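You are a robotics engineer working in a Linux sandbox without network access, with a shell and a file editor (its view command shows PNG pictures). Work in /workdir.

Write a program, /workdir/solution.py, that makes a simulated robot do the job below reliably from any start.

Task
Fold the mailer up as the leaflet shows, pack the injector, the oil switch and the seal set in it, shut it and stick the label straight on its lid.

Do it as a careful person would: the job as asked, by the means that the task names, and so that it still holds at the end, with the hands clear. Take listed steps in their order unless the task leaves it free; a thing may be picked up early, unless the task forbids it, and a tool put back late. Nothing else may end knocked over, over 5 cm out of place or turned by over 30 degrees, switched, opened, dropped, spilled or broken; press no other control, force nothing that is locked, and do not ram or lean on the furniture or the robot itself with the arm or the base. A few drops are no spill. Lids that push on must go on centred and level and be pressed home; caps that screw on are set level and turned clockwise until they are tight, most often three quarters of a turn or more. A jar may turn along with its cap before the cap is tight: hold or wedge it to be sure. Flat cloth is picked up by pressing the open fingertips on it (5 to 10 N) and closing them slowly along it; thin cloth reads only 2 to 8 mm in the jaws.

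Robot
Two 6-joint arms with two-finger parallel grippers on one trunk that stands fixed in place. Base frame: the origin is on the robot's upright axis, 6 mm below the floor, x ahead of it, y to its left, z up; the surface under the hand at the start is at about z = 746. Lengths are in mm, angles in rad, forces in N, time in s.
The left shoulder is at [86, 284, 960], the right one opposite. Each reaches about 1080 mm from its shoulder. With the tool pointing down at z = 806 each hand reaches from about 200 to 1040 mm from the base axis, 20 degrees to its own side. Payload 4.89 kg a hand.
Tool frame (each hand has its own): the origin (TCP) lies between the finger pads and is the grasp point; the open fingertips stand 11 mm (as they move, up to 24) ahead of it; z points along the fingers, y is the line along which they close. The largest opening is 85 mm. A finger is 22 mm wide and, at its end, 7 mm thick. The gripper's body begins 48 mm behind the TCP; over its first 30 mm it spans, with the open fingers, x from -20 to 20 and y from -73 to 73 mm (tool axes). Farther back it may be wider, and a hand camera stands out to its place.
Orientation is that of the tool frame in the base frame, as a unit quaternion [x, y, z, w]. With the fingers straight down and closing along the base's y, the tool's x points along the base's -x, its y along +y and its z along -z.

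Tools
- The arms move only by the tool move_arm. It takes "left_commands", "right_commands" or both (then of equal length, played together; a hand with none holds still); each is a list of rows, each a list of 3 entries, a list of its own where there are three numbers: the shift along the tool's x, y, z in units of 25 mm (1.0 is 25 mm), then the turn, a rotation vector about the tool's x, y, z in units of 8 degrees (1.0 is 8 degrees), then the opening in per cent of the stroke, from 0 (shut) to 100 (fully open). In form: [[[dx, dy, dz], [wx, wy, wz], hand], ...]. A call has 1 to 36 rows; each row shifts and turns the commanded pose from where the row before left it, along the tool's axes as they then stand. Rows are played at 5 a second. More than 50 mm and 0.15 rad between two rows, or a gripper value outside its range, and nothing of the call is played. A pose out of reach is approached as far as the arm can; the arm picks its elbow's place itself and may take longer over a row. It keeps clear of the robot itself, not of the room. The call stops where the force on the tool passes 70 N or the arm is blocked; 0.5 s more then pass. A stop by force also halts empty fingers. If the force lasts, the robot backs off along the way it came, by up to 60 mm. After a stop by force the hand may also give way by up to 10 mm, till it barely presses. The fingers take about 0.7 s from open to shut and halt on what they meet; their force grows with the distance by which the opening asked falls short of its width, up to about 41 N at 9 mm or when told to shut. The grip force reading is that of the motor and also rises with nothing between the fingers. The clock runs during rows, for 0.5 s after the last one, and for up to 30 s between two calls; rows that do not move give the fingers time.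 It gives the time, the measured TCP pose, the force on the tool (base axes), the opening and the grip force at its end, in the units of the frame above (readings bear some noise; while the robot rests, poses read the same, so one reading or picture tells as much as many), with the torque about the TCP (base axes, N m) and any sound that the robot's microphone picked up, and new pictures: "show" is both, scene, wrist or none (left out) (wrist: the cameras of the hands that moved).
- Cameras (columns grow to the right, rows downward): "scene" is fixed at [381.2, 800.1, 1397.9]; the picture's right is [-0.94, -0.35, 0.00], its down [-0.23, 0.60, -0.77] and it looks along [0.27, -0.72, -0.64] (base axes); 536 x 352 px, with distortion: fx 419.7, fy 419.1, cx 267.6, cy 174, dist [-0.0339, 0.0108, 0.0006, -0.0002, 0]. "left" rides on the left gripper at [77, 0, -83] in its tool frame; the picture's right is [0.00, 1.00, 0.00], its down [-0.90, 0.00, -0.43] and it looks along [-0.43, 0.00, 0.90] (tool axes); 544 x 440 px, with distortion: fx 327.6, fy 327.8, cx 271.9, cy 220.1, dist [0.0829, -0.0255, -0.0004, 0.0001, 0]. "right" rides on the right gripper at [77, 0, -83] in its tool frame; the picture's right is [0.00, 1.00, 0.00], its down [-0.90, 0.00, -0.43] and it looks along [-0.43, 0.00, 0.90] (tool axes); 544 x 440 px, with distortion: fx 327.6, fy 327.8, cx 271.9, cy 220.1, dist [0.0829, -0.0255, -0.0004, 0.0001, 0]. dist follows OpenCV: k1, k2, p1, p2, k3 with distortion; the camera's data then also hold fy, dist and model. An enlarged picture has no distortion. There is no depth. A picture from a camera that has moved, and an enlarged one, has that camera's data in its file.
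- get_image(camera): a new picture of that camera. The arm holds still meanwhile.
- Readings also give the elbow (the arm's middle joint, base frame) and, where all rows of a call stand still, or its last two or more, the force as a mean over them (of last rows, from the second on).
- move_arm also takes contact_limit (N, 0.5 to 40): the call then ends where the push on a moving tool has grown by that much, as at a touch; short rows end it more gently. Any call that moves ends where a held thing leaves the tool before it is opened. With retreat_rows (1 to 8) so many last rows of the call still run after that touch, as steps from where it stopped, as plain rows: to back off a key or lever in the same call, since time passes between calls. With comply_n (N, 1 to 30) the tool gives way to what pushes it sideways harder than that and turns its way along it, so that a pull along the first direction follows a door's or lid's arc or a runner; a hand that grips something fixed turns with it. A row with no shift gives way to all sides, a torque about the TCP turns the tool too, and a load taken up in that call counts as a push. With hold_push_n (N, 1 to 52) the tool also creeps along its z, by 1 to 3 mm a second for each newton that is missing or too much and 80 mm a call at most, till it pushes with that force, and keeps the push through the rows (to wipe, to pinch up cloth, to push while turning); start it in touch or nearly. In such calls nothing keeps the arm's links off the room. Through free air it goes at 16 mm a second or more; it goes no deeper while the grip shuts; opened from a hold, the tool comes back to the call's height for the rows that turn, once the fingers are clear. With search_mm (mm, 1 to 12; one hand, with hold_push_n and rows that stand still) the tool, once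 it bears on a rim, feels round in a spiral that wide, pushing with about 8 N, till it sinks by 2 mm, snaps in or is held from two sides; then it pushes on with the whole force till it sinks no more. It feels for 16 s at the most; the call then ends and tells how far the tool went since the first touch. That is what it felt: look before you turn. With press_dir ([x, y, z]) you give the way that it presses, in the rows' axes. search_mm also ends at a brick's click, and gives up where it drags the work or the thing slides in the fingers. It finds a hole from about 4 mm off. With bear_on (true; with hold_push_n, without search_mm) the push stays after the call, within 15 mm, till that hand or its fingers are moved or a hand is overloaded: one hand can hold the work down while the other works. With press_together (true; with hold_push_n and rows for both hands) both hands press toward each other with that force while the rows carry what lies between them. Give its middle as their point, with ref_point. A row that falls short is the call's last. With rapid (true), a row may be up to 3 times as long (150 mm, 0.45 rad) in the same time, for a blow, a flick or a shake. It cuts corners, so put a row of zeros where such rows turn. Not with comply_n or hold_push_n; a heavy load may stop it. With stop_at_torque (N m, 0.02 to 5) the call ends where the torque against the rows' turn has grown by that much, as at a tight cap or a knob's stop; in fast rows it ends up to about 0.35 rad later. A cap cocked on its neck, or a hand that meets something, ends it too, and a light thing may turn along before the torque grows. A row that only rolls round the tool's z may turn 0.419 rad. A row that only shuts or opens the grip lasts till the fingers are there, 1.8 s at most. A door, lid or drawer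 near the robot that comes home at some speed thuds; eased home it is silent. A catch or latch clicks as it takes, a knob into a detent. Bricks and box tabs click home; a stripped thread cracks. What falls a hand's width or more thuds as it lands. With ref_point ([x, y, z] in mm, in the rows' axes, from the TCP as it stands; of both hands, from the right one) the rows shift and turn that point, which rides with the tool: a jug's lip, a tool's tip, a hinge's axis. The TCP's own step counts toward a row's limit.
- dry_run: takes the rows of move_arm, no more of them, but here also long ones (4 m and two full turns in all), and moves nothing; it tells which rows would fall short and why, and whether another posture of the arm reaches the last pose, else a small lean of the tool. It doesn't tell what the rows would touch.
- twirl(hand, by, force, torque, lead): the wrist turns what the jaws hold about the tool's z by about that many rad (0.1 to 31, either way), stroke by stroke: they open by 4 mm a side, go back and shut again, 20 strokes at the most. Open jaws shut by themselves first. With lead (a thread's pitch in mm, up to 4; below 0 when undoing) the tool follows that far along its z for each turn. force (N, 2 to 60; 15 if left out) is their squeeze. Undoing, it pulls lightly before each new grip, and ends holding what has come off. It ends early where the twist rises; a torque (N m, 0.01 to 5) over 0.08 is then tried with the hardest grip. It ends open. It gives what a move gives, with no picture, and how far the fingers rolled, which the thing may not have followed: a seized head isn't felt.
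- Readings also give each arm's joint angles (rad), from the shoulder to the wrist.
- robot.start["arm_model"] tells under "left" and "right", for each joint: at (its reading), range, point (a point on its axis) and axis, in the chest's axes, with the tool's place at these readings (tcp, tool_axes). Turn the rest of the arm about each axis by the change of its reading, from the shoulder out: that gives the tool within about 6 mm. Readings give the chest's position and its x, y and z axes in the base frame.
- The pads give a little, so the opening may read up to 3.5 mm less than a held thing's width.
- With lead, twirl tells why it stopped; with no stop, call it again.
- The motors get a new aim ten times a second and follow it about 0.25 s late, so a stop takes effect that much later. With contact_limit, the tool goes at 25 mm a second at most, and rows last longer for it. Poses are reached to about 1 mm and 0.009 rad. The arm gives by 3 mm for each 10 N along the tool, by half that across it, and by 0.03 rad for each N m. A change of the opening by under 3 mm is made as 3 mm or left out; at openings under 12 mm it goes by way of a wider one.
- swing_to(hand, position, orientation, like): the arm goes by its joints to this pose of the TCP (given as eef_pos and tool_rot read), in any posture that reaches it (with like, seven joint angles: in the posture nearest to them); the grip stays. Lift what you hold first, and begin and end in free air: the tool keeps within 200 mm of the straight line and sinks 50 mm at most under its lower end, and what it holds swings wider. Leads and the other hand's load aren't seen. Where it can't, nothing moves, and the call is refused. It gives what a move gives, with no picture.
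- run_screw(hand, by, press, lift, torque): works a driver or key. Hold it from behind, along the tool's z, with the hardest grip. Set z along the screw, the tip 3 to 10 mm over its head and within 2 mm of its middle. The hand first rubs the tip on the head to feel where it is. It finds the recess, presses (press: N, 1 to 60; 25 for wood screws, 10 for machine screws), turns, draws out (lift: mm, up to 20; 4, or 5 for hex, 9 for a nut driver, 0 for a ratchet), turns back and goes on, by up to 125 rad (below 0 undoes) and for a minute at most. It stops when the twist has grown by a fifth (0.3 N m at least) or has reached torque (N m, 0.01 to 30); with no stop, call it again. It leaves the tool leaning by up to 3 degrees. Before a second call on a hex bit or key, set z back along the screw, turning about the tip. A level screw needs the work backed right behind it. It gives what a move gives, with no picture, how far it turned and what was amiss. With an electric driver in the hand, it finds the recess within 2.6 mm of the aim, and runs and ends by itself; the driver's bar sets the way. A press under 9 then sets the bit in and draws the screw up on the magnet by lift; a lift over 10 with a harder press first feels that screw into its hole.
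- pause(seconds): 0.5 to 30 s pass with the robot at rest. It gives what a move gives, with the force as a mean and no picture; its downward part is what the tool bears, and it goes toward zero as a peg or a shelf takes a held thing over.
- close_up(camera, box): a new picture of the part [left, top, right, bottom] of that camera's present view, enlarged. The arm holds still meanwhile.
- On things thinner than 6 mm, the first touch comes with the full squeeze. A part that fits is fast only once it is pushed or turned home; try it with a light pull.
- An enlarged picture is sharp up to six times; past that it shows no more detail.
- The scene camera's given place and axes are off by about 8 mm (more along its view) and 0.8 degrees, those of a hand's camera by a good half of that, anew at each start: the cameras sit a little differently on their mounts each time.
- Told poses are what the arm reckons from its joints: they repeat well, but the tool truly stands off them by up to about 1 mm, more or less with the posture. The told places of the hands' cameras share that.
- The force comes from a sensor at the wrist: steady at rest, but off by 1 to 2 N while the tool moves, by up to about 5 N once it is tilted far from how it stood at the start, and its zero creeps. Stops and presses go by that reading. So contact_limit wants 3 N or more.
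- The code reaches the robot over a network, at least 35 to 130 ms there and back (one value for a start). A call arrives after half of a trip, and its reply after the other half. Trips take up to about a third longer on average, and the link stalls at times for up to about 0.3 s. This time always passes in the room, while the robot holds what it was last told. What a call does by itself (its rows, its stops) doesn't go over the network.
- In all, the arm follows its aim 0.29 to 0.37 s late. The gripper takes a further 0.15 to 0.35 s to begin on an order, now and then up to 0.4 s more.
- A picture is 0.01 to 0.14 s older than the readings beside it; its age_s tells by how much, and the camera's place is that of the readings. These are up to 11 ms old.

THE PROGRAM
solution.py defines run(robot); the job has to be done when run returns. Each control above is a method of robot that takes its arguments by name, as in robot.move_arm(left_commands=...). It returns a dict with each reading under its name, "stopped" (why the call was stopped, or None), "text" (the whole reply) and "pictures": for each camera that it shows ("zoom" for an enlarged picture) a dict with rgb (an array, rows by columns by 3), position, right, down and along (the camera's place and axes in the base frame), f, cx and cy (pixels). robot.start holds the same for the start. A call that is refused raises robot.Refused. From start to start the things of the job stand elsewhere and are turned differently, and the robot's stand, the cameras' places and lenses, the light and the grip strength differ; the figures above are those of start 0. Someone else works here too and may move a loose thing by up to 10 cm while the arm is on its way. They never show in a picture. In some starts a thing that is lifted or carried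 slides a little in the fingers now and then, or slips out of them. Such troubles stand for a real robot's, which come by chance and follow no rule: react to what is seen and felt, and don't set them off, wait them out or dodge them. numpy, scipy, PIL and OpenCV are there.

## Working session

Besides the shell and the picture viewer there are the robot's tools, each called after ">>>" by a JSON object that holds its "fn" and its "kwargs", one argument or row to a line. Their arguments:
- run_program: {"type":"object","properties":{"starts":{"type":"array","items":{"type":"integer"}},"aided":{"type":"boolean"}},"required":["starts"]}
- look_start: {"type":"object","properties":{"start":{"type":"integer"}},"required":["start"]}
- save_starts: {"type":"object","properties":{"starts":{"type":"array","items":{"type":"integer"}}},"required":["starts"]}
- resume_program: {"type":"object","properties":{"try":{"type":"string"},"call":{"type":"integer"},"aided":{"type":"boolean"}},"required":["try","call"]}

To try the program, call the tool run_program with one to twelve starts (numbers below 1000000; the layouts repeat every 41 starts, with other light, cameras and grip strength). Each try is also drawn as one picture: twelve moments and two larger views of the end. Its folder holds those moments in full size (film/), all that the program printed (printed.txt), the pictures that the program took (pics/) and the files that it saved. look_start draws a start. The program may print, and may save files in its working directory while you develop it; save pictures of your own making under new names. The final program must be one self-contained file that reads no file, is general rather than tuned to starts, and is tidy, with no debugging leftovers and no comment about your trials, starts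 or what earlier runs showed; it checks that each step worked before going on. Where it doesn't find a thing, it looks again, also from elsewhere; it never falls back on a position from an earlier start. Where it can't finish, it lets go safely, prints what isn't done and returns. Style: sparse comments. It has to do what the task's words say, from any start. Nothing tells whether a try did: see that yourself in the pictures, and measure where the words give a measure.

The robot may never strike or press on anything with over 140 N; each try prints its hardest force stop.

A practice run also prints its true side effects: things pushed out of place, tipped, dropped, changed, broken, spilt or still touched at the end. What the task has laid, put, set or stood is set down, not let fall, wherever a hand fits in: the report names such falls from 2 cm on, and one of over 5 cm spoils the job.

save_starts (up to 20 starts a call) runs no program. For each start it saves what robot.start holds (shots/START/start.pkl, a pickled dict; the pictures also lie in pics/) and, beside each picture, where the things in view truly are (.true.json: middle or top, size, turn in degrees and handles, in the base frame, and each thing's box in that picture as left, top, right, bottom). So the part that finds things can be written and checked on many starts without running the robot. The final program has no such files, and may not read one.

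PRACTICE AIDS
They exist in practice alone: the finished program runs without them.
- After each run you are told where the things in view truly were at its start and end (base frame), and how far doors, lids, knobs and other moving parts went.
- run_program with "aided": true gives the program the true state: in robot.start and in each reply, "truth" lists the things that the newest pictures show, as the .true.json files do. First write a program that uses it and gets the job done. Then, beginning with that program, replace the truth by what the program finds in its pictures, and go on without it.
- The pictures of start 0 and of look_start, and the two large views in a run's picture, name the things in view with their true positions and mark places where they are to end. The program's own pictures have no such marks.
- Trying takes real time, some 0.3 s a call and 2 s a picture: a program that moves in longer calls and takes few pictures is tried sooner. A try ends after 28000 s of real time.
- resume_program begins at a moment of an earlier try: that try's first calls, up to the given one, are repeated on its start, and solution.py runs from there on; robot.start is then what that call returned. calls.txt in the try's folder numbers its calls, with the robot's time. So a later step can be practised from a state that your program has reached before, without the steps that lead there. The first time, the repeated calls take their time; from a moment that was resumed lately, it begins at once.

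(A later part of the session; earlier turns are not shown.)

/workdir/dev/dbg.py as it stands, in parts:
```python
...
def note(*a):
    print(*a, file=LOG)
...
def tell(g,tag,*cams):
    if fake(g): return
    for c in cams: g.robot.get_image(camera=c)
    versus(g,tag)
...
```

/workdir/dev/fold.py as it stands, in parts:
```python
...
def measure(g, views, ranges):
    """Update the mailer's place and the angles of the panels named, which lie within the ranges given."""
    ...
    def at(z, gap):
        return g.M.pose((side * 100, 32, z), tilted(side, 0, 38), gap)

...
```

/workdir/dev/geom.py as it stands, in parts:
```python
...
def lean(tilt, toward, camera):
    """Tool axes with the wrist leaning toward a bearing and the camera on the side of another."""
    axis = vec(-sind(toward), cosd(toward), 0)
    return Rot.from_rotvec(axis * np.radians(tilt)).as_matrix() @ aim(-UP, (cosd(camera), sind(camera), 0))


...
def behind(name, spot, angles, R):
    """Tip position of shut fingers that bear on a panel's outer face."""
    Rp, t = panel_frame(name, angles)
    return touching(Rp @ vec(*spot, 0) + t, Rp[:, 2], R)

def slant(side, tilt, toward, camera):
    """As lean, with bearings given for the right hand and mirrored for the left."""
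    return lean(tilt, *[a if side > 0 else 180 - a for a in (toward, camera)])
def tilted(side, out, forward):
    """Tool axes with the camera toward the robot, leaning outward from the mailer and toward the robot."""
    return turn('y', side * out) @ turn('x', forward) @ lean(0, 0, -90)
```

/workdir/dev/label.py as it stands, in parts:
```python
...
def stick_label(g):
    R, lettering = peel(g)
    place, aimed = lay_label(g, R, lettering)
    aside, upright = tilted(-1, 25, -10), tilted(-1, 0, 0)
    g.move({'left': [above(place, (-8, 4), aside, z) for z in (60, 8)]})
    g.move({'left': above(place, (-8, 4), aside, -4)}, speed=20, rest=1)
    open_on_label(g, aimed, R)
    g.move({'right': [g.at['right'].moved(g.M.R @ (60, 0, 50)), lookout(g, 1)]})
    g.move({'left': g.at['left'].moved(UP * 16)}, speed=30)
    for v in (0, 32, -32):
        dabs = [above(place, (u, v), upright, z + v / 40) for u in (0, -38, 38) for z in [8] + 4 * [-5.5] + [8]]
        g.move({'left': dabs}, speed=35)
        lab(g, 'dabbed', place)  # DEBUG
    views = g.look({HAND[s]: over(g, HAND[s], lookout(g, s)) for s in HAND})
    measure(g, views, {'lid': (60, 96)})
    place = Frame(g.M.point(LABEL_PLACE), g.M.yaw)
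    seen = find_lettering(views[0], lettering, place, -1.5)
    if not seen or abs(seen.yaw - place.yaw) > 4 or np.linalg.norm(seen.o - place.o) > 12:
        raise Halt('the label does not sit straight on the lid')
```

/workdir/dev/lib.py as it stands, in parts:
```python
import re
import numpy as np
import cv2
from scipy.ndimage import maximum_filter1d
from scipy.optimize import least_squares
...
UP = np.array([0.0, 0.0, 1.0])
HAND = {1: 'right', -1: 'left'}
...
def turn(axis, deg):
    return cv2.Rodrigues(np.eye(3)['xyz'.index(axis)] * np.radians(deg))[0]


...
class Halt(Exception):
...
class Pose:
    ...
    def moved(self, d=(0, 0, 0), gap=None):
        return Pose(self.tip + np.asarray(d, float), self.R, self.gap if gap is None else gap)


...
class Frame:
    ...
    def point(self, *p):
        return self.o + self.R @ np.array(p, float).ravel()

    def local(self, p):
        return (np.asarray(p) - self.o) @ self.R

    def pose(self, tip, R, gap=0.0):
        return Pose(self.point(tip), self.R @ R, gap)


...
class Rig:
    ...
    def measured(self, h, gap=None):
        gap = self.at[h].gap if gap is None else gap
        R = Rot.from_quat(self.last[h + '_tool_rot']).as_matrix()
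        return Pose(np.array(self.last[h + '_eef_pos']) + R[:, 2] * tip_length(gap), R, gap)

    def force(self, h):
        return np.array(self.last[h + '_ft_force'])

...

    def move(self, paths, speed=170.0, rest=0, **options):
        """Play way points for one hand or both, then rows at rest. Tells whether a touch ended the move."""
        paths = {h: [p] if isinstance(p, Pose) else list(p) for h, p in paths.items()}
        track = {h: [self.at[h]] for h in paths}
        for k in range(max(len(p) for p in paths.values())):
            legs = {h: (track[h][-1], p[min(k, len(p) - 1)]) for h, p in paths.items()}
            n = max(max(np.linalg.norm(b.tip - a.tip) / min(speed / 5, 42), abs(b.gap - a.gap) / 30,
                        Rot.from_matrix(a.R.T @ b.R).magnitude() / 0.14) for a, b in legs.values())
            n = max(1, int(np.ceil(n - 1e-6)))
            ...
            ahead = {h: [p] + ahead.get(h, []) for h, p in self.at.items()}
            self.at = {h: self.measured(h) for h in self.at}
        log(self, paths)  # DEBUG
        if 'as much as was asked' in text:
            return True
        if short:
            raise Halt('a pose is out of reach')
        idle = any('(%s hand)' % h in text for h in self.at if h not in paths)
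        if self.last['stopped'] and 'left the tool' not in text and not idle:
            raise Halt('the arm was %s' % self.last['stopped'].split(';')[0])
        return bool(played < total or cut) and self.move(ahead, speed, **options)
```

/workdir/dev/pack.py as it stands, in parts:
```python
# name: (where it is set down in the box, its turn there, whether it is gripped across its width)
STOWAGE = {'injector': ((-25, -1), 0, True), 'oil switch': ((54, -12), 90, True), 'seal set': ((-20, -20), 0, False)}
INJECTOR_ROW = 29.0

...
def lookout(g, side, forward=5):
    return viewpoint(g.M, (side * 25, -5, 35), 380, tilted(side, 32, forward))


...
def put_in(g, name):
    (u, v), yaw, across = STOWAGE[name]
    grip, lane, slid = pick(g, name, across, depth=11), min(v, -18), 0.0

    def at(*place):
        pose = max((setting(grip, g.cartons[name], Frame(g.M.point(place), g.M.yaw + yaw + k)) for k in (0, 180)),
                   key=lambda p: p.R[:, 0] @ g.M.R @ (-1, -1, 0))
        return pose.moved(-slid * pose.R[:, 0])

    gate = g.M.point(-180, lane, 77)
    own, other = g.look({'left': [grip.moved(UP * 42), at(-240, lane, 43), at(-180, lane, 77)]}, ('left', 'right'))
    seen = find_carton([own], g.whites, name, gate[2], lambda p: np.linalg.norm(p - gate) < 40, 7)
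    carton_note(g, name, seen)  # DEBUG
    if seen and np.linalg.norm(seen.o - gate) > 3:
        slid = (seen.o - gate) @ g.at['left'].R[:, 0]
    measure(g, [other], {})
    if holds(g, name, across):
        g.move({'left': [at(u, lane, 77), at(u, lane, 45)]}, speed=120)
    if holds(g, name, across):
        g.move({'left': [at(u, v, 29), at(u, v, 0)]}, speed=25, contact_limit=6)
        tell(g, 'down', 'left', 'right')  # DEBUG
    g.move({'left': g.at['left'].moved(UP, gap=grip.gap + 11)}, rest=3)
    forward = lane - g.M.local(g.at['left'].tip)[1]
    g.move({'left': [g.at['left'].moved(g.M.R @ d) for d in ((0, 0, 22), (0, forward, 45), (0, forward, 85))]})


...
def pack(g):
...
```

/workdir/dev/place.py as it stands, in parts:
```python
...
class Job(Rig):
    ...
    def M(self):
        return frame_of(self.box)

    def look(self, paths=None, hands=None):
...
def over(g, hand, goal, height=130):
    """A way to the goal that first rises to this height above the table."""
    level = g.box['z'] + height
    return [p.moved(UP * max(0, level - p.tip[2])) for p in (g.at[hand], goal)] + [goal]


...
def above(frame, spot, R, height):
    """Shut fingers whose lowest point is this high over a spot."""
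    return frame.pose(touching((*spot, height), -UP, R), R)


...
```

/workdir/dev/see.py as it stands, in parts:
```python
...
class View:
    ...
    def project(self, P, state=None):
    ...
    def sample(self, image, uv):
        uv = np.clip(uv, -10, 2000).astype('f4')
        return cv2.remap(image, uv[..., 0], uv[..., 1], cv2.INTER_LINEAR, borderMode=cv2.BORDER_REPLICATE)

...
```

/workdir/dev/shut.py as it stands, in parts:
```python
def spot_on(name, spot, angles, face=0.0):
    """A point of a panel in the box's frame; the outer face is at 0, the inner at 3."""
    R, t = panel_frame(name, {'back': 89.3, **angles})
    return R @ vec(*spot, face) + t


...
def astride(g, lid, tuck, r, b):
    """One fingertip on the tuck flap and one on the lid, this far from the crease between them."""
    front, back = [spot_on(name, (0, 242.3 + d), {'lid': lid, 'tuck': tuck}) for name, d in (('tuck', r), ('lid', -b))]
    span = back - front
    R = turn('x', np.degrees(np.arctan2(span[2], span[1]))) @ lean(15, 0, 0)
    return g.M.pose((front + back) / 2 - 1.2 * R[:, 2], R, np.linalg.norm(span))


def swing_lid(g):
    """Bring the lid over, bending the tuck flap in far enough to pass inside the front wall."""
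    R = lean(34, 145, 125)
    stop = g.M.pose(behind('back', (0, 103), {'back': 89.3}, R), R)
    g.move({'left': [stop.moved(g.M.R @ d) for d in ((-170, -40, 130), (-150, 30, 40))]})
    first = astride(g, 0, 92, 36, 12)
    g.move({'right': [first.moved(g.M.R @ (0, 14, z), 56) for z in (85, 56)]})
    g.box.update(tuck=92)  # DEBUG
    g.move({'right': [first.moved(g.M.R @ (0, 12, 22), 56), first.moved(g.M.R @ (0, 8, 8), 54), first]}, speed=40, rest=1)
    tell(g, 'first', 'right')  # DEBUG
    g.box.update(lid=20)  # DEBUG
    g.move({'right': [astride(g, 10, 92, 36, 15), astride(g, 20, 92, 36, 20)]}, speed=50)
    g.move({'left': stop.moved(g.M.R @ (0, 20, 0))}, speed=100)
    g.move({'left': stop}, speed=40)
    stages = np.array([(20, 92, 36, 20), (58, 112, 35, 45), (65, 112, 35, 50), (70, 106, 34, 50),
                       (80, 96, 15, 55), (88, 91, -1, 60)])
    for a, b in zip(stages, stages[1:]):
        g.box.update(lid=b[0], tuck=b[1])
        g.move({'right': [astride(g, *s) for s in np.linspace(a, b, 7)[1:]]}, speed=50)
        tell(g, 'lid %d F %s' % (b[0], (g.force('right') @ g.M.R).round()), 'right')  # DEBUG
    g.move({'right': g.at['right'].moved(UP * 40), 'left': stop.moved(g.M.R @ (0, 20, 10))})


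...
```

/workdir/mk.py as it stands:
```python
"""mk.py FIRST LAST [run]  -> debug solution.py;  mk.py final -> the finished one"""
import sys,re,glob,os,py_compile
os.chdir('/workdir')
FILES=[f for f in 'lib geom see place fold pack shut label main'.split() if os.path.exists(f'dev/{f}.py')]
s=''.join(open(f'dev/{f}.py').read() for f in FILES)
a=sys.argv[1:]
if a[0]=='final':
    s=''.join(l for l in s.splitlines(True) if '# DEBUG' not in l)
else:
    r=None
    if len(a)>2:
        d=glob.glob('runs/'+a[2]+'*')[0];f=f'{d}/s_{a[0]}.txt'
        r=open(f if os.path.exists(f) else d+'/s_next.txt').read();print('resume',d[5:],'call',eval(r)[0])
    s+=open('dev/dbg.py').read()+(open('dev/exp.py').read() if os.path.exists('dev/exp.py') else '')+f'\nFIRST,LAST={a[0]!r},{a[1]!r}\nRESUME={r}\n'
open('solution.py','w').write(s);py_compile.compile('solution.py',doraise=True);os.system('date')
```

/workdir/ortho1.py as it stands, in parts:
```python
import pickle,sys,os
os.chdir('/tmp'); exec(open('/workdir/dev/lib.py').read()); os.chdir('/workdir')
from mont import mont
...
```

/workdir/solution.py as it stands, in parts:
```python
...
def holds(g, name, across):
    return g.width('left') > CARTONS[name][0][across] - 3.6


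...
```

```bash
cd /workdir; python3 - <<'E'
s=open('dev/shut.py').read()
i=s.index('def swing_lid')
s=s[:i]+'''def swing_lid(g, bend):
    """Bring the lid over, with the tuck flap bent in far enough to pass inside the front wall."""
    R, lid = lean(34, 145, 125), min(g.box['lid'], 48)
    stop = g.M.pose(behind('back', (0, 103), {'back': 89.3}, R), R)
    g.move({'left': [stop.moved(g.M.R @ d) for d in ((-170, -40, 130), (-150, 30, 40))]})
    stages = [(lid, 92, 36, 12), (max(lid, 20), 92, 36, 20), (55, bend, 35, 45), (65, bend, 35, 50),
              (70, bend - 8, 34, 50), (80, 96, 15, 55), (88, 91, -1, 60)]
    legs = [[astride(g, *s) for s in np.linspace(a, b, 7)[1:]] for a, b in zip(stages, stages[1:])]
    first, Q = astride(g, *stages[0]), g.M.R @ turn('x', lid)
    g.move({'right': [first.moved(Q @ (0, 14, z), 56) for z in (85, 56)]})
    g.box.update(tuck=92)  # DEBUG
    g.move({'right': [first.moved(Q @ (0, 12, 22), 56), first.moved(Q @ (0, 8, 8), 54), first]}, speed=40, rest=1)
    tell(g, 'first', 'right')  # DEBUG
    g.box.update(lid=max(lid, 20))  # DEBUG
    g.move({'right': legs[0]}, speed=50)
    g.move({'left': stop.moved(g.M.R @ (0, 20, 0))}, speed=100)
    g.move({'left': stop}, speed=40)
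    for leg in legs[1:]:
        g.box.update(zip(('lid', 'tuck'), stages[legs.index(leg) + 1]))  # DEBUG
        g.move({'right': leg}, speed=50)
        tell(g, 'lid %d F %s' % (g.box['lid'], (g.force('right') @ g.M.R).round()), 'right')  # DEBUG
        if g.force('right')[2] > 13:
            break
    g.move({'right': [g.at['right'].moved(UP * z) for z in (40, 90)], 'left': stop.moved(g.M.R @ (0, 20, 10))})


def press_lid(g):
    R = tilted(1, 10, 0)
    g.move({'right': [above(g.M, (0, -45), R, z) for z in (130, 100)]})
    g.box.update(lid=91, tuck=89)  # DEBUG
    g.move({'right': above(g.M, (0, -45), R, 54)}, speed=20, contact_limit=10)
    g.move({'right': g.at['right']}, rest=15)
    tell(g, 'pressed', 'right')  # DEBUG
    home = 58 < g.M.local(g.measured('right').tip)[2] < 67
    g.move({'right': g.at['right'].moved(UP * 20)}, speed=30)
    return home


def look_at_box(g):
    return g.look({HAND[s]: over(g, HAND[s], lookout(g, s)) for s in HAND})


def lid_is_down(g, views):
    """Whether the table shows where the far corner of a gaping lid would be. Updates the lid's angle."""
    down = False
    for side, view in zip(HAND, views):
        P = np.array([[g.M.point(spot_on('lid', (-side * 82, v), {'lid': 72})) for v in range(205, 236, 5)]])
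        red, _, blue = np.median(view.sample(view.smooth, view.project(P))[0], axis=0) / g.whites[view.hand]
        note('gape %.2f' % (blue / red))  # DEBUG
        down |= blue < 0.85 * red
    g.box['tuck'] = 91 if down else 62
    measure(g, views, {'lid': (75, 96) if down else (15, 70)})
    return down


def shut(g):
    g.box['lid'] = 0
    for bend in BENDS:
        swing_lid(g, bend)
        if lid_is_down(g, look_at_box(g)):
            home = press_lid(g)
            if lid_is_down(g, look_at_box(g)):
                if not home:
                    raise Halt('the lid does not go home')
                g.box.update(lid=91, tuck=89)
                return
    raise Halt('the lid does not stay shut')
'''
open('dev/shut.py','w').write(s)
s=open('dev/label.py').read()
s=s.replace("""    views = g.look({HAND[s]: over(g, HAND[s], lookout(g, s)) for s in HAND})
    measure(g, views, {'lid': (60, 96)})
""","""    views = look_at_box(g)
    if not lid_is_down(g, views):
        raise Halt('the lid has come open')
""")
open('dev/label.py','w').write(s)
E
echo "BENDS=(108,122,128)" > dev/exp.py; cat stubs.py | head -60; python3 mk.py shut shut 052_start56
```

```text
def _look(self,paths=None,hands=None):
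    if paths: self.move(paths,speed=200,rest=2)
    return [None]*len(hands or paths)
Job.look=_look
Sheet.fit=lambda s,start,views,free,*a,**k:{**{k:0.0 for k in free},**start}
Sheet.support=lambda s,*a,**k:np.ones(300)
def find_blank(g,z):
    o=overviews(g);next(o);next(o);return g.box,[]
def card_colour(*a): return None
def find_things(*a): return True
def table_edge(*a): return None
def find_carton(v,w,name,floor,where,*a): return G.cartons[name] if where(G.cartons[name].o) else None
def holds(*a,**k): return True
_survey=survey
def survey(g):
    z=g.box['z'];_survey(g);g.box['z']=z
STEPS[0]=('',survey)
Sheet.scan=lambda s,st,*a,**k:st

_put=put_in
def put_in(g,name):
    _put(g,name);g.cartons[name]=Frame(g.M.point(*STOWAGE[name][0],3),g.M.yaw+STOWAGE[name][1])
_pb=push_back
def push_back(g,f):
    _pb(g,f);g.cartons['injector']=Frame(g.M.point(-25,29,3),g.M.yaw)

def flat_picture(*a): return None
def find_lettering(v,l,place,*a): return place
LABEL.support=lambda *a,**k:np.ones(300)*(k.get('reach')!=4)
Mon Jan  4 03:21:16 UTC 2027
resume 052_start56 call 275
```

>>> {"fn": "resume_program", "kwargs": {
  "try": "052_start56",
  "call": 275,
  "aided": true
}}

```text
start 56: the program ran to its end; ended at 629 s after 53 calls; force stops 0; side effects: none; picture: runs/053_start56/film.png
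truly, at the start (base frame, mm): mailer middle [732.0, 9.0, 750.0], turned 35.0 degrees; injector middle [774.0, 354.0, 760.0], turned 23.0 degrees; mailer inside top [730.0, 13.0, 752.0], turned 35.0 degrees; oil switch middle [831.0, 235.0, 765.0], turned 48.0 degrees; seal set middle [677.0, 441.0, 760.0], turned 53.0 degrees; label middle [692.0, -314.0, 824.0], turned -115.0 degrees; mailer tuck flap middle [579.0, 231.0, 750.0], turned to -0.0 degrees (shut 90.0, open 0.0); mailer left wall top middle [594.0, -86.0, 750.0], turned to 0.0 degrees (shut 90.0, open 0.0); mailer left front ear middle [679.0, -138.0, 750.0], turned to -0.0 degrees (shut 90.0, open 0.0); mailer left outer wall middle [622.0, -67.0, 750.0], turned to 0.0 degrees (shut 90.0, open 0.0); mailer left inner wall middle [566.0, -105.0, 750.0], turned to 0.0 degrees (shut 90.0, open 0.0); mailer left back ear middle [575.0, 11.0, 750.0], turned to 0.0 degrees (shut 90.0, open 0.0); mailer lid middle [628.0, 159.0, 750.0], turned to -0.0 degrees (shut 90.0, open 0.0); mailer front wall middle [784.0, -66.0, 750.0], turned to 0.0 degrees (shut 90.0, open 0.0); label feeder middle [725.0, -329.0, 786.0], turned -115.0 degrees; mailer left lid wing middle [533.0, 95.0, 750.0], turned to 0.0 degrees (shut 90.0, open 0.0)
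truly, at the end (base frame, mm): label middle [692.0, -314.0, 824.0], turned -115.0 degrees; mailer right wall top middle [639.0, -109.0, 811.0], turned to 88.2 degrees (shut 90.0, open 0.0); mailer left wall top middle [614.0, 90.0, 811.0], turned to 93.6 degrees (shut 90.0, open 0.0); mailer right lid wing middle [639.0, -100.0, 786.0], turned to 92.4 degrees (shut 90.0, open 0.0); mailer right outer wall middle [640.0, -112.0, 781.0], turned to 89.5 degrees (shut 90.0, open 0.0); mailer left lid wing middle [616.0, 81.0, 786.0], turned to 92.7 degrees (shut 90.0, open 0.0); mailer left outer wall middle [613.0, 93.0, 781.0], turned to 89.6 degrees (shut 90.0, open 0.0); mailer right inner wall middle [639.0, -105.0, 781.0], turned to 91.1 degrees (shut 90.0, open 0.0); mailer left inner wall middle [614.0, 86.0, 781.0], turned to 85.7 degrees (shut 90.0, open 0.0); mailer lid middle [627.0, -10.0, 809.0], turned to 91.5 degrees (shut 90.0, open 0.0); label feeder middle [725.0, -329.0, 786.0], turned -115.0 degrees; mailer front wall middle [565.0, -18.0, 780.0], turned to 89.7 degrees (shut 90.0, open 0.0); mailer tuck flap middle [568.0, -17.0, 779.0], turned to 88.1 degrees (shut 90.0, open 0.0); mailer back wall middle [687.0, -2.0, 781.0], turned to 90.7 degrees (shut 90.0, open 0.0)
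truly, parts that move: mailer tuck flap turns from 90 (shut) to 0 (open) degrees: -0 at the start, -0 to 117.3 on the way, 88.1 at the end; mailer left wall top turns from 90 (shut) to 0 (open) degrees: 0 at the start, -0.3 to 98.3 on the way, 93.6 at the end; mailer left front ear turns from 90 (shut) to 0 (open) degrees: -0 at the start, -24.6 to 154.2 on the way, 89.5 at the end; mailer left outer wall turns from 90 (shut) to 0 (open) degrees: 0 at the start, 0 to 90.4 on the way, 89.6 at the end; mailer left inner wall turns from 90 (shut) to 0 (open) degrees: 0 at the start, 0 to 109.8 on the way, 85.7 at the end; mailer left back ear turns from 90 (shut) to 0 (open) degrees: 0 at the start, -21.3 to 154.2 on the way, 89.5 at the end; mailer lid turns from 90 (shut) to 0 (open) degrees: -0 at the start, -2.6 to 91.5 on the way, 91.5 at the end; mailer front wall turns from 90 (shut) to 0 (open) degrees: 0 at the start, -0.3 to 145.2 on the way, 89.7 at the end
```

```bash
cd /workdir; cut -c1-140 runs/053_start56/log.txt
```

```text
STAGE shut 275 t=542
t=547.0 | l -143,104,77 e 1,0,1 F 0,2,1 g 0.0
t=550.1 | r 0,60,234 e -1,-1,0 F 1,-1,-1 g 56.4
t=552.8 | r -1,46,180 e -1,-1,3 F -1,-2,5 g 40.4
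SEE first err 0.5,0.5,0.5 0.2d t0 | Linner=86 Ltop=94 lid=7 tuck=76
t=555.4 | r 0,9,164 e -1,-1,2 F -1,-2,4 g 44.0
t=557.9 | l 6,93,37 e 0,-1,1 F 0,2,1 g 0.0
t=559.2 | l 6,74,37 e 1,-1,1 F 0,2,1 g 0.0
t=562.3 | r 0,-25,107 e -1,-3,2 F -1,-7,4 g 49.2
SEE lid 55 F [-1. -7.  4.] err -0.3,2.6,0.5 0.2d t0 | Linner=86 lid=61 tuck=99
t=564.5 | r 0,-30,90 e -1,-3,1 F -1,-8,4 g 53.6
SEE lid 65 F [-1. -8.  4.] err -0.2,3.5,0.5 0.2d t0 | Ltop=94 lid=71
t=566.4 | r 0,-32,82 e 0,-2,0 F 0,-5,2 g 57.6
SEE lid 70 F [-0. -5.  2.] err -0.2,3.5,0.5 1.2d t0 | Ltop=94 lid=75 tuck=84
t=568.4 | r 0,-31,77 e -1,-2,2 F -1,-6,4 g 58.4
SEE lid 80 F [-1. -6.  4.] err -0.2,3.5,0.5 1.2d t0 | Ltop=94 lid=77 tuck=81
t=570.4 | r 0,-29,70 e -1,-1,1 F -2,-1,2 g 61.6
SEE lid 88 F [-2. -1.  2.] err 0.6,1.5,0.5 1.2d t0 | Ltop=94 lid=86 tuck=53
t=572.1 | r 0,-29,159 e -1,-1,0 F -1,0,-1 g 61.2 | l 6,94,47 e 0,-1,1 F 0,3,1 g 0.0
t=577.6 | r 166,-18,262 e -1,-1,0 F -1,-1,-1 g 0.0 | l -167,-17,262 e -1,0,0 F -2,3,0 g 0.0
gape 1.00
gape 1.00
SEE measure 0.99 err 0.6,0.6,0.5 0.4d t0 lid=49/49 tuck=54/53 Rwing=93/92 Lwing=94/93 | Ltop=94
t=583.4 | l -144,105,77 e 1,1,1 F 0,2,1 g 0.0
t=587.1 | r -1,-67,176 e -1,-1,0 F -2,0,0 g 56.0
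t=589.8 | r -1,-35,129 e -1,-1,1 F -2,-1,1 g 40.0
SEE first err -0.5,8.8,0.5 0.4d t0 | Linner=86 Ltop=94 lid=58 tuck=56
t=592.4 | r 0,-31,126 e 0,-1,1 F -2,0,0 g 43.2
t=594.7 | l 7,93,38 e 1,-1,2 F 0,2,1 g 0.0
t=596.0 | l 6,75,39 e 0,1,3 F -1,7,2 g 0.0
t=597.9 | r -1,-22,105 e -1,-3,2 F -2,-9,4 g 44.8
SEE lid 55 F [-2. -9.  4.] err -0.2,2.7,0.5 0.4d t0 | Linner=86 lid=64 tuck=113
t=599.9 | r 0,-26,88 e -1,-4,1 F -1,-9,3 g 44.8
SEE lid 65 F [-1. -9.  3.] err -0.2,2.7,0.5 0.4d t0 | Ltop=94 lid=74 tuck=117
t=601.8 | r 0,-29,81 e -1,-3,0 F 0,-5,2 g 48.8
SEE lid 70 F [-0. -5.  2.] err -0.2,2.7,0.5 1.4d t0 | lid=78 tuck=108
t=604.4 | r -1,-31,76 e -1,-1,1 F -1,-1,2 g 57.6
SEE lid 80 F [-1. -1.  2.] err -0.4,0.7,0.5 0.4d t0 | Ltop=94 lid=79 tuck=99
t=606.4 | r -1,-28,71 e -1,0,2 F -1,-2,3 g 61.2
SEE lid 88 F [-1. -2.  3.] err -0.4,0.7,0.5 0.4d t0 | Ltop=94
t=608.0 | r 0,-29,160 e -1,-1,0 F -1,0,-1 g 60.4 | l 6,93,48 e 0,-1,3 F 0,2,1 g 0.0
t=613.5 | r 166,-18,261 e -1,-1,0 F -1,-1,-2 g 0.0 | l -167,-17,263 e -1,0,1 F -2,3,1 g 0.0
gape 0.60
gape 0.59
SEE measure 0.95 err 0.5,0.8,0.5 -0.3d t0 lid=84/? tuck=90/? Rwing=93/92 Lwing=94/93 | Linner=86 Ltop=94
t=616.4 | r -7,-46,102 e -1,-1,1 F -1,-1,0 g 0.0
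t=619.7 | r -7,-45,61 e 0,0,0 F -1,0,2 g 0.0 stopped in row 12 (right hand): the force on the tool changed by as much as was asked; the comm
t=623.6 | r -7,-45,61 e 0,0,0 F -1,0,2 g 0.0
SEE pressed err 0.5,0.8,0.5 -0.3d t0 | Linner=86 Ltop=94
t=625.2 | r -7,-45,81 e 0,0,0 F -1,-1,0 g 0.0
t=628.1 | r 166,-17,260 e 0,0,-1 F -1,-1,-1 g 0.0 | l -166,-17,261 e 0,0,0 F -2,3,0 g 0.0
gape 0.59
gape 0.59
SEE measure 0.95 err 0.6,0.9,0.5 -0.3d t0 lid=84/? tuck=91/? Rwing=93/92 Lwing=94/93 | Linner=86 Ltop=94
DONE 325 t=628
SEE end err 0.6,0.9,0.5 -0.3d t0 | Linner=86 Ltop=94
```

```bash
cd /workdir; python3 - <<'E'
s=open('dev/shut.py').read()
i=s.index("    stages = [(lid"); j=s.index("    g.move({'right': [g.at['right'].moved(UP * z) for z in (40, 90)]")
s=s[:i]+'''    stages = [(lid, 92, 36, 12), (max(lid, 20), 92, 36, 20), (50, bend, 35, 42), (64, bend, 35, 50),
              (70, bend - 9, 34, 50), (80, 96, 15, 55), (88, 91, -1, 60)]
    first, Q = astride(g, *stages[0]), g.M.R @ turn('x', lid)
    legs = [[first.moved(Q @ (0, 12, 22), 56), first.moved(Q @ (0, 8, 8), 54), first]]
    legs += [[astride(g, *s) for s in np.linspace(a, b, 7)[1:]] for a, b in zip(stages, stages[1:])]
    g.move({'right': [first.moved(Q @ (0, 14, z), 56) for z in (85, 56)]})
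    for k, leg in enumerate(legs):
        if k == (2 if lid < 20 else 0):
            g.move({'left': stop.moved(g.M.R @ (0, 20, 0))}, speed=100)
            g.move({'left': stop}, speed=40)
        g.box.update(zip(('lid', 'tuck'), stages[k]))  # DEBUG
        g.move({'right': leg}, speed=50)
        tell(g, 'lid %d F %s' % (g.box['lid'], (g.force('right') @ g.M.R).round()), 'right')  # DEBUG
        if g.force('right')[2] > 13:
            break
'''+s[j:]
open('dev/shut.py','w').write(s)
E
cat >> stubs.py <<'E'
_n=[0]
def lid_is_down(g,views):
    _n[0]+=1
    if _n[0]%4==1: g.box.update(lid=49,tuck=55); return False
    return True
_pl=press_lid
def press_lid(g): _pl(g); return True
E
echo "BENDS=(124,128)" > dev/exp.py; cat off.py | head -30; python3 mk.py shut shut 052_start65
```

```text
"""off.py FIRST LAST layouts... : kinematic check of the stages with perfect perception"""
import sys,os,pickle,model,numpy as np
from multiprocessing import Pool
FILES=[f+'.py' for f in 'lib geom see place fold pack shut label main dbg exp'.split() if os.path.exists(f'/workdir/dev/{f}.py')]
L=pickle.load(open('/workdir/layouts.pkl','rb'))
L[90]={**L[16],'edge':(400,-97)};L[91]={**L[16],'edge':(400,-83)};L[92]={**L[21],'edge':(600,-97)}
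L[93]={**L[2],'edge':(400,-97)}
def one(n):
    ns=model.load(*FILES);l=L[n];Frame=ns['Frame'];z=l['z']
    f=model.Fake(ns,pickle.load(open(f'/workdir/shots/{n if n<90 else 16}/start.pkl','rb')),verbose=False);g=f.rig=ns['Job'](f)
    exec(open('/workdir/stubs.py').read(),ns)
    g.box=dict(zip(('x','y','yaw'),l['mailer']),z=z);g.label=dict(zip(('x','y','yaw'),l['label']),z=z+75);g.edge=f.edge=Frame((l['edge'][0],0,z),l['edge'][1])
    g.cartons={k:Frame((*l[k][:2],z),l[k][2]) for k in ns['CARTONS']};ns['G']=g
    F=ns['feeder'](g);P=np.mgrid[-60:61:10,-59:60:9.8,5:76:10].reshape(3,-1).T;P=P[(abs(P[:,0])>55)|(abs(P[:,1])>55)|(P[:,2]>70)]
    f.extra={'feeder':P@F.R.T+F.o,'label':np.mgrid[-55:56:10,-82:-59:7,75:76].reshape(3,-1).T@F.R.T+F.o}
    names=[s.__name__ for _,s in ns['STEPS']];t0=0
    try:
        for i,(_,s) in enumerate(ns['STEPS'][:names.index(sys.argv[2])+1]):
            f.quiet=i<names.index(sys.argv[1])
            s(g)
            if f.quiet:t0=f.t
    except ns['Halt'] as e: print(n,'HALT',e)
    return n,f.issues,f.t-t0
if __name__=='__main__':
    R=Pool(2).map(one,[int(a) for a in sys.argv[3:]] or list(L))
    model.summary([(n,type('F',(),{'issues':i})) for n,i,t in R],40);print('time',[round(t) for _,_,t in R])
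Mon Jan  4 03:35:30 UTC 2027
resume 052_start65 call 278
```

>>> {"fn": "resume_program", "kwargs": {
  "try": "052_start65",
  "call": 278,
  "aided": true
}}

```text
start 65: the program ran to its end; ended at 576 s after 33 calls; force stops 0; side effects: none; picture: runs/054_start65/film.png
truly, at the start (base frame, mm): mailer middle [664.0, -14.0, 732.0], turned -66.0 degrees; injector middle [672.0, 353.0, 742.0], turned 44.0 degrees; mailer inside top [668.0, -12.0, 734.0], turned -66.0 degrees; oil switch middle [690.0, 227.0, 747.0], turned 58.0 degrees; seal set middle [790.0, 353.0, 742.0], turned -109.0 degrees; label middle [692.0, -409.0, 806.0], turned -74.0 degrees; mailer right inner wall middle [745.0, -198.0, 732.0], turned to 0.0 degrees (shut 90.0, open 0.0); mailer right wall top middle [732.0, -167.0, 732.0], turned to 0.0 degrees (shut 90.0, open 0.0); mailer right front ear middle [632.0, -167.0, 732.0], turned to -0.0 degrees (shut 90.0, open 0.0); mailer right outer wall middle [718.0, -136.0, 732.0], turned to 0.0 degrees (shut 90.0, open 0.0); label feeder middle [727.0, -398.0, 768.0], turned -74.0 degrees; mailer right back ear middle [798.0, -94.0, 732.0], turned to 0.0 degrees (shut 90.0, open 0.0); mailer front wall middle [580.0, -51.0, 732.0], turned to 0.0 degrees (shut 90.0, open 0.0); mailer back wall middle [748.0, 23.0, 732.0], turned to -0.0 degrees (shut 90.0, open 0.0); mailer left inner wall middle [583.0, 170.0, 732.0], turned to 0.0 degrees (shut 90.0, open 0.0); mailer right lid wing middle [878.0, -45.0, 732.0], turned to 0.0 degrees (shut 90.0, open 0.0)
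truly, at the end (base frame, mm): label middle [692.0, -409.0, 806.0], turned -74.0 degrees; mailer left wall top middle [629.0, 57.0, 793.0], turned to 94.1 degrees (shut 90.0, open 0.0); mailer right wall top middle [614.0, -142.0, 793.0], turned to 87.1 degrees (shut 90.0, open 0.0); mailer left lid wing middle [629.0, 48.0, 768.0], turned to 92.8 degrees (shut 90.0, open 0.0); mailer right lid wing middle [615.0, -134.0, 768.0], turned to 91.9 degrees (shut 90.0, open 0.0); mailer left outer wall middle [630.0, 61.0, 763.0], turned to 89.6 degrees (shut 90.0, open 0.0); mailer right outer wall middle [614.0, -146.0, 763.0], turned to 89.6 degrees (shut 90.0, open 0.0); mailer right inner wall middle [614.0, -139.0, 764.0], turned to 92.2 degrees (shut 90.0, open 0.0); mailer left inner wall middle [629.0, 54.0, 763.0], turned to 85.2 degrees (shut 90.0, open 0.0); mailer lid middle [622.0, -43.0, 791.0], turned to 91.5 degrees (shut 90.0, open 0.0); mailer front wall middle [560.0, -38.0, 762.0], turned to 89.5 degrees (shut 90.0, open 0.0); mailer tuck flap middle [563.0, -38.0, 761.0], turned to 88.1 degrees (shut 90.0, open 0.0); mailer back wall middle [682.0, -47.0, 763.0], turned to 90.7 degrees (shut 90.0, open 0.0); label feeder middle [727.0, -398.0, 768.0], turned -74.0 degrees
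truly, parts that move: mailer right inner wall turns from 90 (shut) to 0 (open) degrees: 0 at the start, -0.1 to 120.6 on the way, 92.2 at the end; mailer right wall top turns from 90 (shut) to 0 (open) degrees: 0 at the start, -0.1 to 92.6 on the way, 87.1 at the end; mailer right front ear turns from 90 (shut) to 0 (open) degrees: -0 at the start, -28.4 to 152.5 on the way, 89.5 at the end; mailer right outer wall turns from 90 (shut) to 0 (open) degrees: 0 at the start, 0 to 90.9 on the way, 89.6 at the end; mailer right back ear turns from 90 (shut) to 0 (open) degrees: 0 at the start, -18.2 to 153.5 on the way, 89.5 at the end; mailer front wall turns from 90 (shut) to 0 (open) degrees: 0 at the start, -0.2 to 147.1 on the way, 89.5 at the end; mailer back wall turns from 90 (shut) to 0 (open) degrees: -0 at the start, -0.7 to 144.2 on the way, 90.7 at the end; mailer left inner wall turns from 90 (shut) to 0 (open) degrees: 0 at the start, 0 to 107 on the way, 85.2 at the end
```

```bash
cd /workdir; grep -E "SEE|gape|HALT|DONE|CRASH" runs/054_start65/log.txt | cut -c1-140; timeout 550 python3 off.py shut shut 0 2 16 21 90 91 92 93 2>&1 | tail -30
```

```text
SEE lid 0 F [-3. -0.  6.] err -0.2,-0.3,-0.3 -0.4d t0 | Linner=85 Ltop=94 lid=5 tuck=81
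SEE lid 20 F [-2. -1.  6.] err -0.2,-0.3,-0.3 -0.4d t0 | Linner=85 Ltop=94 lid=23 tuck=84
SEE lid 50 F [ 1. -1.  7.] err 0.7,0.8,-0.3 0.6d t0 | Linner=85 lid=46 tuck=123
SEE lid 64 F [ 1. -3.  6.] err 0.7,0.8,-0.3 0.6d t0 | Ltop=94 lid=60 tuck=124
SEE lid 70 F [0. 1. 4.] err 0.7,0.8,-0.3 0.6d t0 | Ltop=94 lid=66 tuck=118
SEE lid 80 F [-1.  0.  4.] err 0.7,0.8,-0.3 0.6d t0 | lid=78 tuck=99
SEE lid 88 F [-0. -1.  3.] err 0.7,0.8,-0.3 0.6d t0 | 
gape 0.57
gape 0.61
SEE measure 0.95 err 0.5,0.2,-0.3 0.4d t0 lid=84/? tuck=90/? Rwing=93/92 Lwing=94/93 | Linner=85 Ltop=94
SEE pressed err 0.5,0.2,-0.3 0.4d t0 | Linner=85 Ltop=94
gape 0.56
gape 0.61
SEE measure 0.96 err 0.5,0.2,-0.3 0.4d t0 lid=84/? tuck=91/? Rwing=93/92 Lwing=94/93 | Linner=85 Ltop=94
DONE 308 t=575
SEE end err 0.5,0.2,-0.3 0.4d t0 | Linner=85 Ltop=94
swing_lid:14<shut:3 l LINK/lid -0
time [77, 77, 77, 77, 77, 77, 77, 77]
```

```bash
cd /workdir; rm dev/exp.py; sed -i 's/for bend in BENDS:/for bend in (120, 125, 130):/' dev/shut.py; grep STAGE runs/052_start61/log.txt | tr '\n' ' '; echo; grep STAGE runs/052_start60/log.txt | tr '\n' ' '; echo; sed -n '/STAGE pack/,/STAGE fold_wings/p' runs/052_start61/log.txt | grep -vE "^tcarton" | cut -c1-150 | head -120
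```

```text
STAGE survey 0 t=0 STAGE place_blank 18 t=26 STAGE raise_back 82 t=153 STAGE raise_front 106 t=210 STAGE right_wall 117 t=241 STAGE right_latch 143 t=299 STAGE left_wall 158 t=320 STAGE left_roll 177 t=366 STAGE pack 200 t=407 STAGE fold_wings 270 t=512 STAGE fold_tuck 292 t=566 STAGE shut 305 t=593 STAGE stick_label 331 t=641 
STAGE survey 0 t=0 STAGE place_blank 18 t=26 STAGE raise_back 35 t=55 STAGE raise_front 59 t=111 STAGE right_wall 70 t=142 STAGE right_latch 95 t=197 STAGE left_wall 109 t=220 STAGE left_roll 128 t=266 STAGE pack 150 t=305 STAGE fold_wings 240 t=445 STAGE fold_tuck 262 t=499 STAGE shut 275 t=525 STAGE stick_label 301 t=574 
STAGE pack 200 t=407
t=409.0 | l -166,-18,261 e 0,-1,0 F -2,3,0 g 0.0
t=411.4 | r 100,-8,32 e 0,0,0 F 1,0,0 g 9.6
t=413.5 | r 100,-8,32 e 0,0,0 F 1,0,-1 g 30.3
t=414.8 | r 100,-8,122 e 0,0,0 F 0,0,0 g 30.3
t=418.2 | r 167,-17,261 e 0,0,0 F 0,-1,0 g 0.0 | l -167,-18,261 e 0,-1,0 F -1,2,-1 g 0.0
SEE measure 0.89 err -0.6,0.5,0.0 0.5d t0 | 
t=421.7 | l -330,153,111 e 0,-1,0 F 0,1,0 g 68.4
pick injector [-0.4  0.9 11.5] -0.2
t=423.3 | l -330,153,34 e 0,-1,0 F 1,1,0 g 68.4
t=425.0 | l -330,153,11 e 0,-1,0 F 1,1,0 g 68.4
t=427.4 | l -330,153,10 e 0,-1,-1 F 0,1,1 g 45.6
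grip 45.6 15.7
t=431.1 | l -181,-19,88 e -1,-1,0 F 0,2,-1 g 45.6
CART injector -183.0,-18.6,77 0d / -180.5,-18.8,85 1d t0
SEE measure 0.93 err -0.2,-0.0,0.0 0.4d t0 | Linner=86
t=433.9 | l -22,-19,56 e 0,-1,0 F 1,1,-1 g 45.6
t=436.9 | l -22,-1,18 e 0,0,0 F 0,1,0 g 45.6 stopped in row 11 (left hand): the force on the tool changed by as much as was asked; the commanded pose 
SEE down err -0.3,1.0,0.0 0.4d t0 | Linner=86 lid=-2
t=439.0 | l -23,-1,19 e 0,0,0 F 1,1,0 g 51.9
t=440.4 | l -22,-18,104 e 0,0,0 F 1,1,0 g 51.9
t=444.4 | r 167,-16,262 e 0,1,0 F 1,-1,1 g 0.0 | l -165,-17,262 e 1,0,1 F -2,2,-1 g 0.0
SEE measure 0.89 err -0.8,0.5,0.0 -0.4d t0 | 
CART injector -23.6,-1.2,3 0d / -22.6,-2.7,15 1d t0
t=447.0 | l -23,-42,100 e 0,-1,0 F 0,2,0 g 32.1
t=449.3 | r 100,-8,32 e 0,0,0 F 0,1,1 g 39.6
t=451.6 | r 100,-8,32 e 0,0,0 F 0,0,1 g 9.6
t=452.7 | l -24,-42,36 e 0,-1,0 F 0,2,0 g 32.1
t=454.4 | l -24,-42,13 e 0,-1,1 F 0,2,1 g 32.1
t=456.6 | l -24,-6,13 e -1,-1,1 F 0,1,0 g 32.1
t=457.9 | l -24,-26,100 e 0,-1,0 F 0,2,0 g 32.1
t=460.2 | r 100,-8,33 e 0,0,1 F 0,0,0 g 30.3
t=461.5 | r 100,-8,122 e 0,0,0 F 1,0,0 g 30.3
t=464.2 | r 166,-17,262 e 0,1,0 F 0,-2,0 g 0.0 | l -165,-17,263 e 1,0,1 F -1,2,0 g 0.0
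SEE measure 0.90 err -0.1,0.3,0.0 0.2d t0 | 
CART injector -23.3,29.7,3 1d / -23.2,27.9,15 1d t0
t=468.3 | l -409,220,122 e 0,-1,1 F 1,1,0 g 57.9
pick oil switch [ 0.  -0.8 16.5] 0.7
t=470.0 | l -410,220,45 e -1,-1,1 F 1,0,0 g 57.9
t=471.7 | l -410,220,22 e -1,-1,1 F 1,1,0 g 57.9
t=473.4 | l -410,220,21 e -1,-1,0 F 0,1,0 g 35.7
grip 35.7 16.0
t=476.9 | l -180,-19,99 e 0,-1,1 F 1,1,0 g 35.7
CART oil switch -179.9,-17.7,77 -90d / -180.2,-18.2,94 -90d t0
SEE measure 0.94 err 0.1,-0.4,0.0 -0.2d t0 | Linner=86
t=480.3 | l 54,-19,65 e 0,-1,-1 F 0,1,-1 g 35.7
t=483.1 | l 54,-13,24 e 0,0,0 F 1,1,1 g 35.7 stopped in row 10 (left hand): the force on the tool changed by as much as was asked; the commanded pose 
SEE down err -0.0,0.6,0.0 -0.2d t0 | Linner=86
t=485.0 | l 54,-13,25 e 0,0,0 F 1,0,0 g 42.0
t=486.5 | l 54,-18,110 e 0,0,0 F 1,0,0 g 42.0
t=489.4 | r 166,-17,262 e 0,0,0 F 0,0,0 g 0.0 | l -166,-19,262 e 0,-2,0 F -2,3,0 g 0.0
SEE measure 0.90 err -0.4,1.4,0.0 0.1d t0 | 
CART injector -20.5,28.9,3 -0d / -23.4,28.1,15 1d t0
CART oil switch 51.9,-8.8,3 -88d / 53.2,-11.0,20 -90d t0
t=493.2 | l -406,9,111 e 0,-2,0 F 1,1,0 g 85.2
pick seal set [ 0.2  0.1 11.5] -0.1
t=494.8 | l -407,9,34 e 0,-2,0 F 0,1,1 g 85.2
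t=496.5 | l -407,9,12 e 0,-2,1 F 1,1,-1 g 85.2
t=498.2 | l -407,9,11 e 0,-2,0 F 1,0,0 g 69.3
grip 69.3 13.2
t=501.2 | l -180,-22,88 e 0,-2,0 F 1,1,-1 g 69.3
CART seal set -179.5,-18.2,77 0d / -180.1,-20.0,90 0d t0
SEE measure 0.94 err -0.1,0.5,0.0 -0.2d t0 | Linner=86
t=503.9 | l -20,-21,56 e 0,-1,0 F 1,1,0 g 69.3
t=506.0 | l -20,-20,34 e 0,0,0 F 1,1,0 g 69.3 stopped in row 7 (left hand): the force on the tool changed by as much as was asked; the commanded pose 
SEE down err -0.1,0.5,0.0 -0.2d t0 | Linner=86
t=507.7 | l -20,-20,36 e 0,0,0 F 1,1,1 g 76.5
t=509.2 | l -20,-20,120 e 0,0,0 F 2,1,0 g 76.5
t=511.9 | r 166,-17,262 e 0,0,0 F 0,-1,0 g 0.0 | l -166,-18,262 e 0,0,1 F -1,2,0 g 0.0
SEE measure 0.89 err -0.3,1.2,0.0 0.2d t0 | 
CART injector -21.2,29.0,3 -0d / -23.3,27.8,15 1d t0
CART seal set -13.7,-18.4,3 -1d / -21.1,-20.2,24 0d t29
CART oil switch 51.6,-9.2,3 -89d / 53.3,-11.2,20 -90d t0
STAGE fold_wings 270 t=512
```

```bash
cd /workdir; for r in runs/05[012]_*; do echo -n "${r:5} "; sed -n '/STAGE pack/,/STAGE fold_wings/p' $r/log.txt | grep CART | tail -3 | sed 's/CART \(...\).* \/ /\1 /' | tr '\n' '|'; echo; done; sed -n '/STAGE place_blank/,/STAGE raise_back/p' runs/052_start61/log.txt | grep -E "^(off|pick|support|grip)" | cut -c1-100
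```

```text
050_start13 inj -23.1,27.2,14 1d t0|sea -20.3,-19.8,14 -0d t0|oil 53.7,-13.1,19 -89d t0|
050_start16 inj -25.4,27.6,15 1d t0|sea -20.3,-20.2,15 -0d t0|oil 54.3,-11.3,20 90d t0|
050_start2 inj -24.8,29.4,14 0d t0|sea -20.4,-19.7,14 -1d t0|oil 53.7,-11.7,19 -90d t0|
051_start10 inj -23.7,29.2,15 0d t0|sea -18.8,-20.4,15 0d t0|oil 53.1,-12.3,20 -90d t0|
051_start11 inj -25.3,30.2,14 1d t0|sea -21.1,-20.6,14 -0d t0|oil 54.5,-12.9,19 90d t0|
051_start12 inj -23.6,27.7,14 1d t0|sea -19.2,-19.1,14 1d t0|oil 53.8,-14.7,19 90d t0|
051_start14 inj -24.2,28.2,15 0d t0|sea -20.5,-18.0,15 -1d t0|oil 52.7,-11.9,20 -90d t0|
051_start3 inj -22.4,28.1,15 0d t0|sea -19.4,-19.9,15 0d t0|oil 55.4,-9.2,20 -90d t0|
051_start4 inj -24.6,28.5,14 0d t0|sea -19.8,-19.3,14 0d t0|oil 54.9,-12.0,19 -90d t0|
051_start5 inj -26.6,28.7,14 -0d t0|sea -21.7,-19.1,14 -0d t0|oil 52.9,-10.9,19 -89d t0|
051_start6 
051_start7 inj -24.1,27.7,16 -0d t0|sea -19.6,-19.2,16 -0d t0|oil 52.3,-12.4,21 90d t0|
051_start8 inj -25.1,29.3,15 0d t0|sea -19.7,-18.4,15 0d t0|oil 53.1,-12.8,20 -90d t0|
052_start47 inj -25.1,27.5,14 1d t0|sea -20.7,-21.0,14 -0d t0|oil 52.2,-12.3,19 -89d t0|
052_start56 inj -23.4,27.8,15 1d t0|sea -19.6,-19.9,15 1d t0|oil 53.7,-11.9,20 90d t0|
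052_start58 inj -23.5,29.0,14 1d t0|sea -20.9,-20.0,14 0d t0|oil 53.6,-10.5,19 -89d t0|
052_start59 inj -26.5,29.7,15 0d t0|sea -21.1,-21.3,15 0d t0|oil 52.8,-10.7,20 -90d t0|
052_start60 inj -24.7,28.6,15 1d t0|sea -21.0,-20.5,15 -0d t0|oil 53.0,-13.1,20 90d t0|
052_start61 inj -23.3,27.8,15 1d t0|sea -21.1,-20.2,24 0d t29|oil 53.3,-11.2,20 -90d t0|
052_start63 inj -23.7,29.3,15 1d t0|sea -20.4,-18.1,15 1d t0|oil 52.3,-11.8,20 -89d t0|
052_start64 inj -24.8,28.6,14 -0d t0|sea -20.3,-21.2,14 -0d t0|oil 54.2,-12.0,19 -89d t0|
052_start65 inj -24.1,28.4,14 1d t0|sea -19.9,-20.5,14 1d t0|oil 53.7,-12.1,19 -89d t0|
052_start66 inj -24.2,28.4,14 0d t0|sea -20.0,-19.6,14 0d t0|oil 54.0,-12.2,19 -90d t0|
support 1.00 lag [0.1 0.3 0. ] -0.0
pick injector [ 0.9 -0.6 11.5] -0.1
grip 45.6 16.5
pick seal set [ 0.7  1.  11.5] -0.3
grip 44.4 15.3
pick oil switch [-0.7  0.6 16.5] -0.1
grip 35.7 16.5
pick oil switch [ 0.3 -0.3 16.5] 0.5
grip 35.7 16.9
off [222.2 198.4   0. ] 121.5
support 1.00 lag [1.6 1.8 0. ] 3.0
off [187.  151.9   0. ] 97.1
support 1.00 lag [ 0.2 -8.   0. ] 2.9
off [0.2 2.  0. ] 2.9
support 1.00 lag [-1.1  0.3  0. ] 0.2
off [-1.1  0.3  0. ] 0.2
```

```bash
cd /workdir; python3 - <<'E'
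s=open('dev/pack.py').read()
s=s.replace("""    if holds(g, name, across):
        g.move({'left': [at(u, v, 29), at(u, v, 0)]}, speed=25, contact_limit=6)
        tell(g, 'down', 'left', 'right')  # DEBUG
""","""    for k in range(3 if holds(g, name, across) else 0):
        spot = (u + 4 * k, v) if across else (u, v - 2.5 * k)
        g.move({'left': [at(*spot, 29), at(*spot, 0)]}, speed=25, contact_limit=6)
        tell(g, 'down', 'left', 'right')  # DEBUG
        if g.at['left'].tip[2] < at(*spot, 16).tip[2]:
            break
""")
s=s.replace("'seal set': ((-20, -20), 0, False)","'seal set': ((-20, -22), 0, False)").replace("INJECTOR_ROW = 29.0","INJECTOR_ROW = 31.0")
open('dev/pack.py','w').write(s)
s=open('dev/geom.py').read()
s=s.replace("Rp[:, 2], R)\n\ndef slant","Rp[:, 2], R)\n\n\ndef slant")
open('dev/geom.py','w').write(s)
s=open('dev/lib.py').read()
s=s.replace("def move(self, paths, speed=170.0, rest=0, **options):","def move(self, paths, speed=170.0, rest=0, stops=0, **options):")
s=s.replace("""        if self.last['stopped'] and 'left the tool' not in text and not idle:""","""        if self.last['stopped'] and (stops > 3 or not (idle or 'left the tool' in text)):""")
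s=s.replace("self.move(ahead, speed, **options)","self.move(ahead, speed, 0, stops + bool(cut), **options)")
s=s.replace("import re\nimport numpy as np\nimport cv2\n",'"""Folds a roll-end mailer, packs three cartons in it, shuts it and labels its lid."""\nimport re\n\nimport cv2\nimport numpy as np\n')
open('dev/lib.py','w').write(s)
E
python3 mk.py final; wc solution.py; python3 -m pyflakes solution.py 2>&1 | head; awk 'length>120{print FILENAME": "FNR": "length}' solution.py; grep -n "#" solution.py; python3 - <<'E'
import ast,re
s=open('/workdir/solution.py').read(); t=ast.parse(s)
names=[n.name for n in ast.walk(t) if isinstance(n,(ast.FunctionDef,ast.ClassDef))]+[x.id for n in t.body if isinstance(n,ast.Assign) for x in n.targets if isinstance(x,ast.Name)]
print([n for n in names if len(re.findall(r'\b'+n+r'\b',s))<2])
import builtins
defined=set(names)|{x.id for x in ast.walk(t) if isinstance(x,ast.Name) and isinstance(x.ctx,ast.Store)}|{a.arg for a in ast.walk(t) if isinstance(a,ast.arg)}|set(dir(builtins))
print({x.id for x in ast.walk(t) if isinstance(x,ast.Name)}-defined)
E
```

```text
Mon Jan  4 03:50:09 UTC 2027
 1496  9112 67957 solution.py
python3.13: No module named pyflakes
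solution.py: 989: 121
solution.py: 1041: 126
139:            # A stop leaves both hands where they stand.
152:# The blank, flat, in its own frame: x to the right, y toward the lid, z up from the table.
153:# name: (parent, point on the crease, way the panel extends, outline)
197:# Corners of the shut fingers' ends, from the point between the tips.
472:# name: (size, the colour channel that stands out, and by how much)
1077:        # Closing on the way up keeps the tabs off the floor.
1128:# name: (where it is set down in the box, its turn there, whether it is gripped across its width)
['run', 'DOWN']
{'np', 'Rot', 're', 'cv2', 'trouble', 'maximum_filter1d', 'least_squares'}
```

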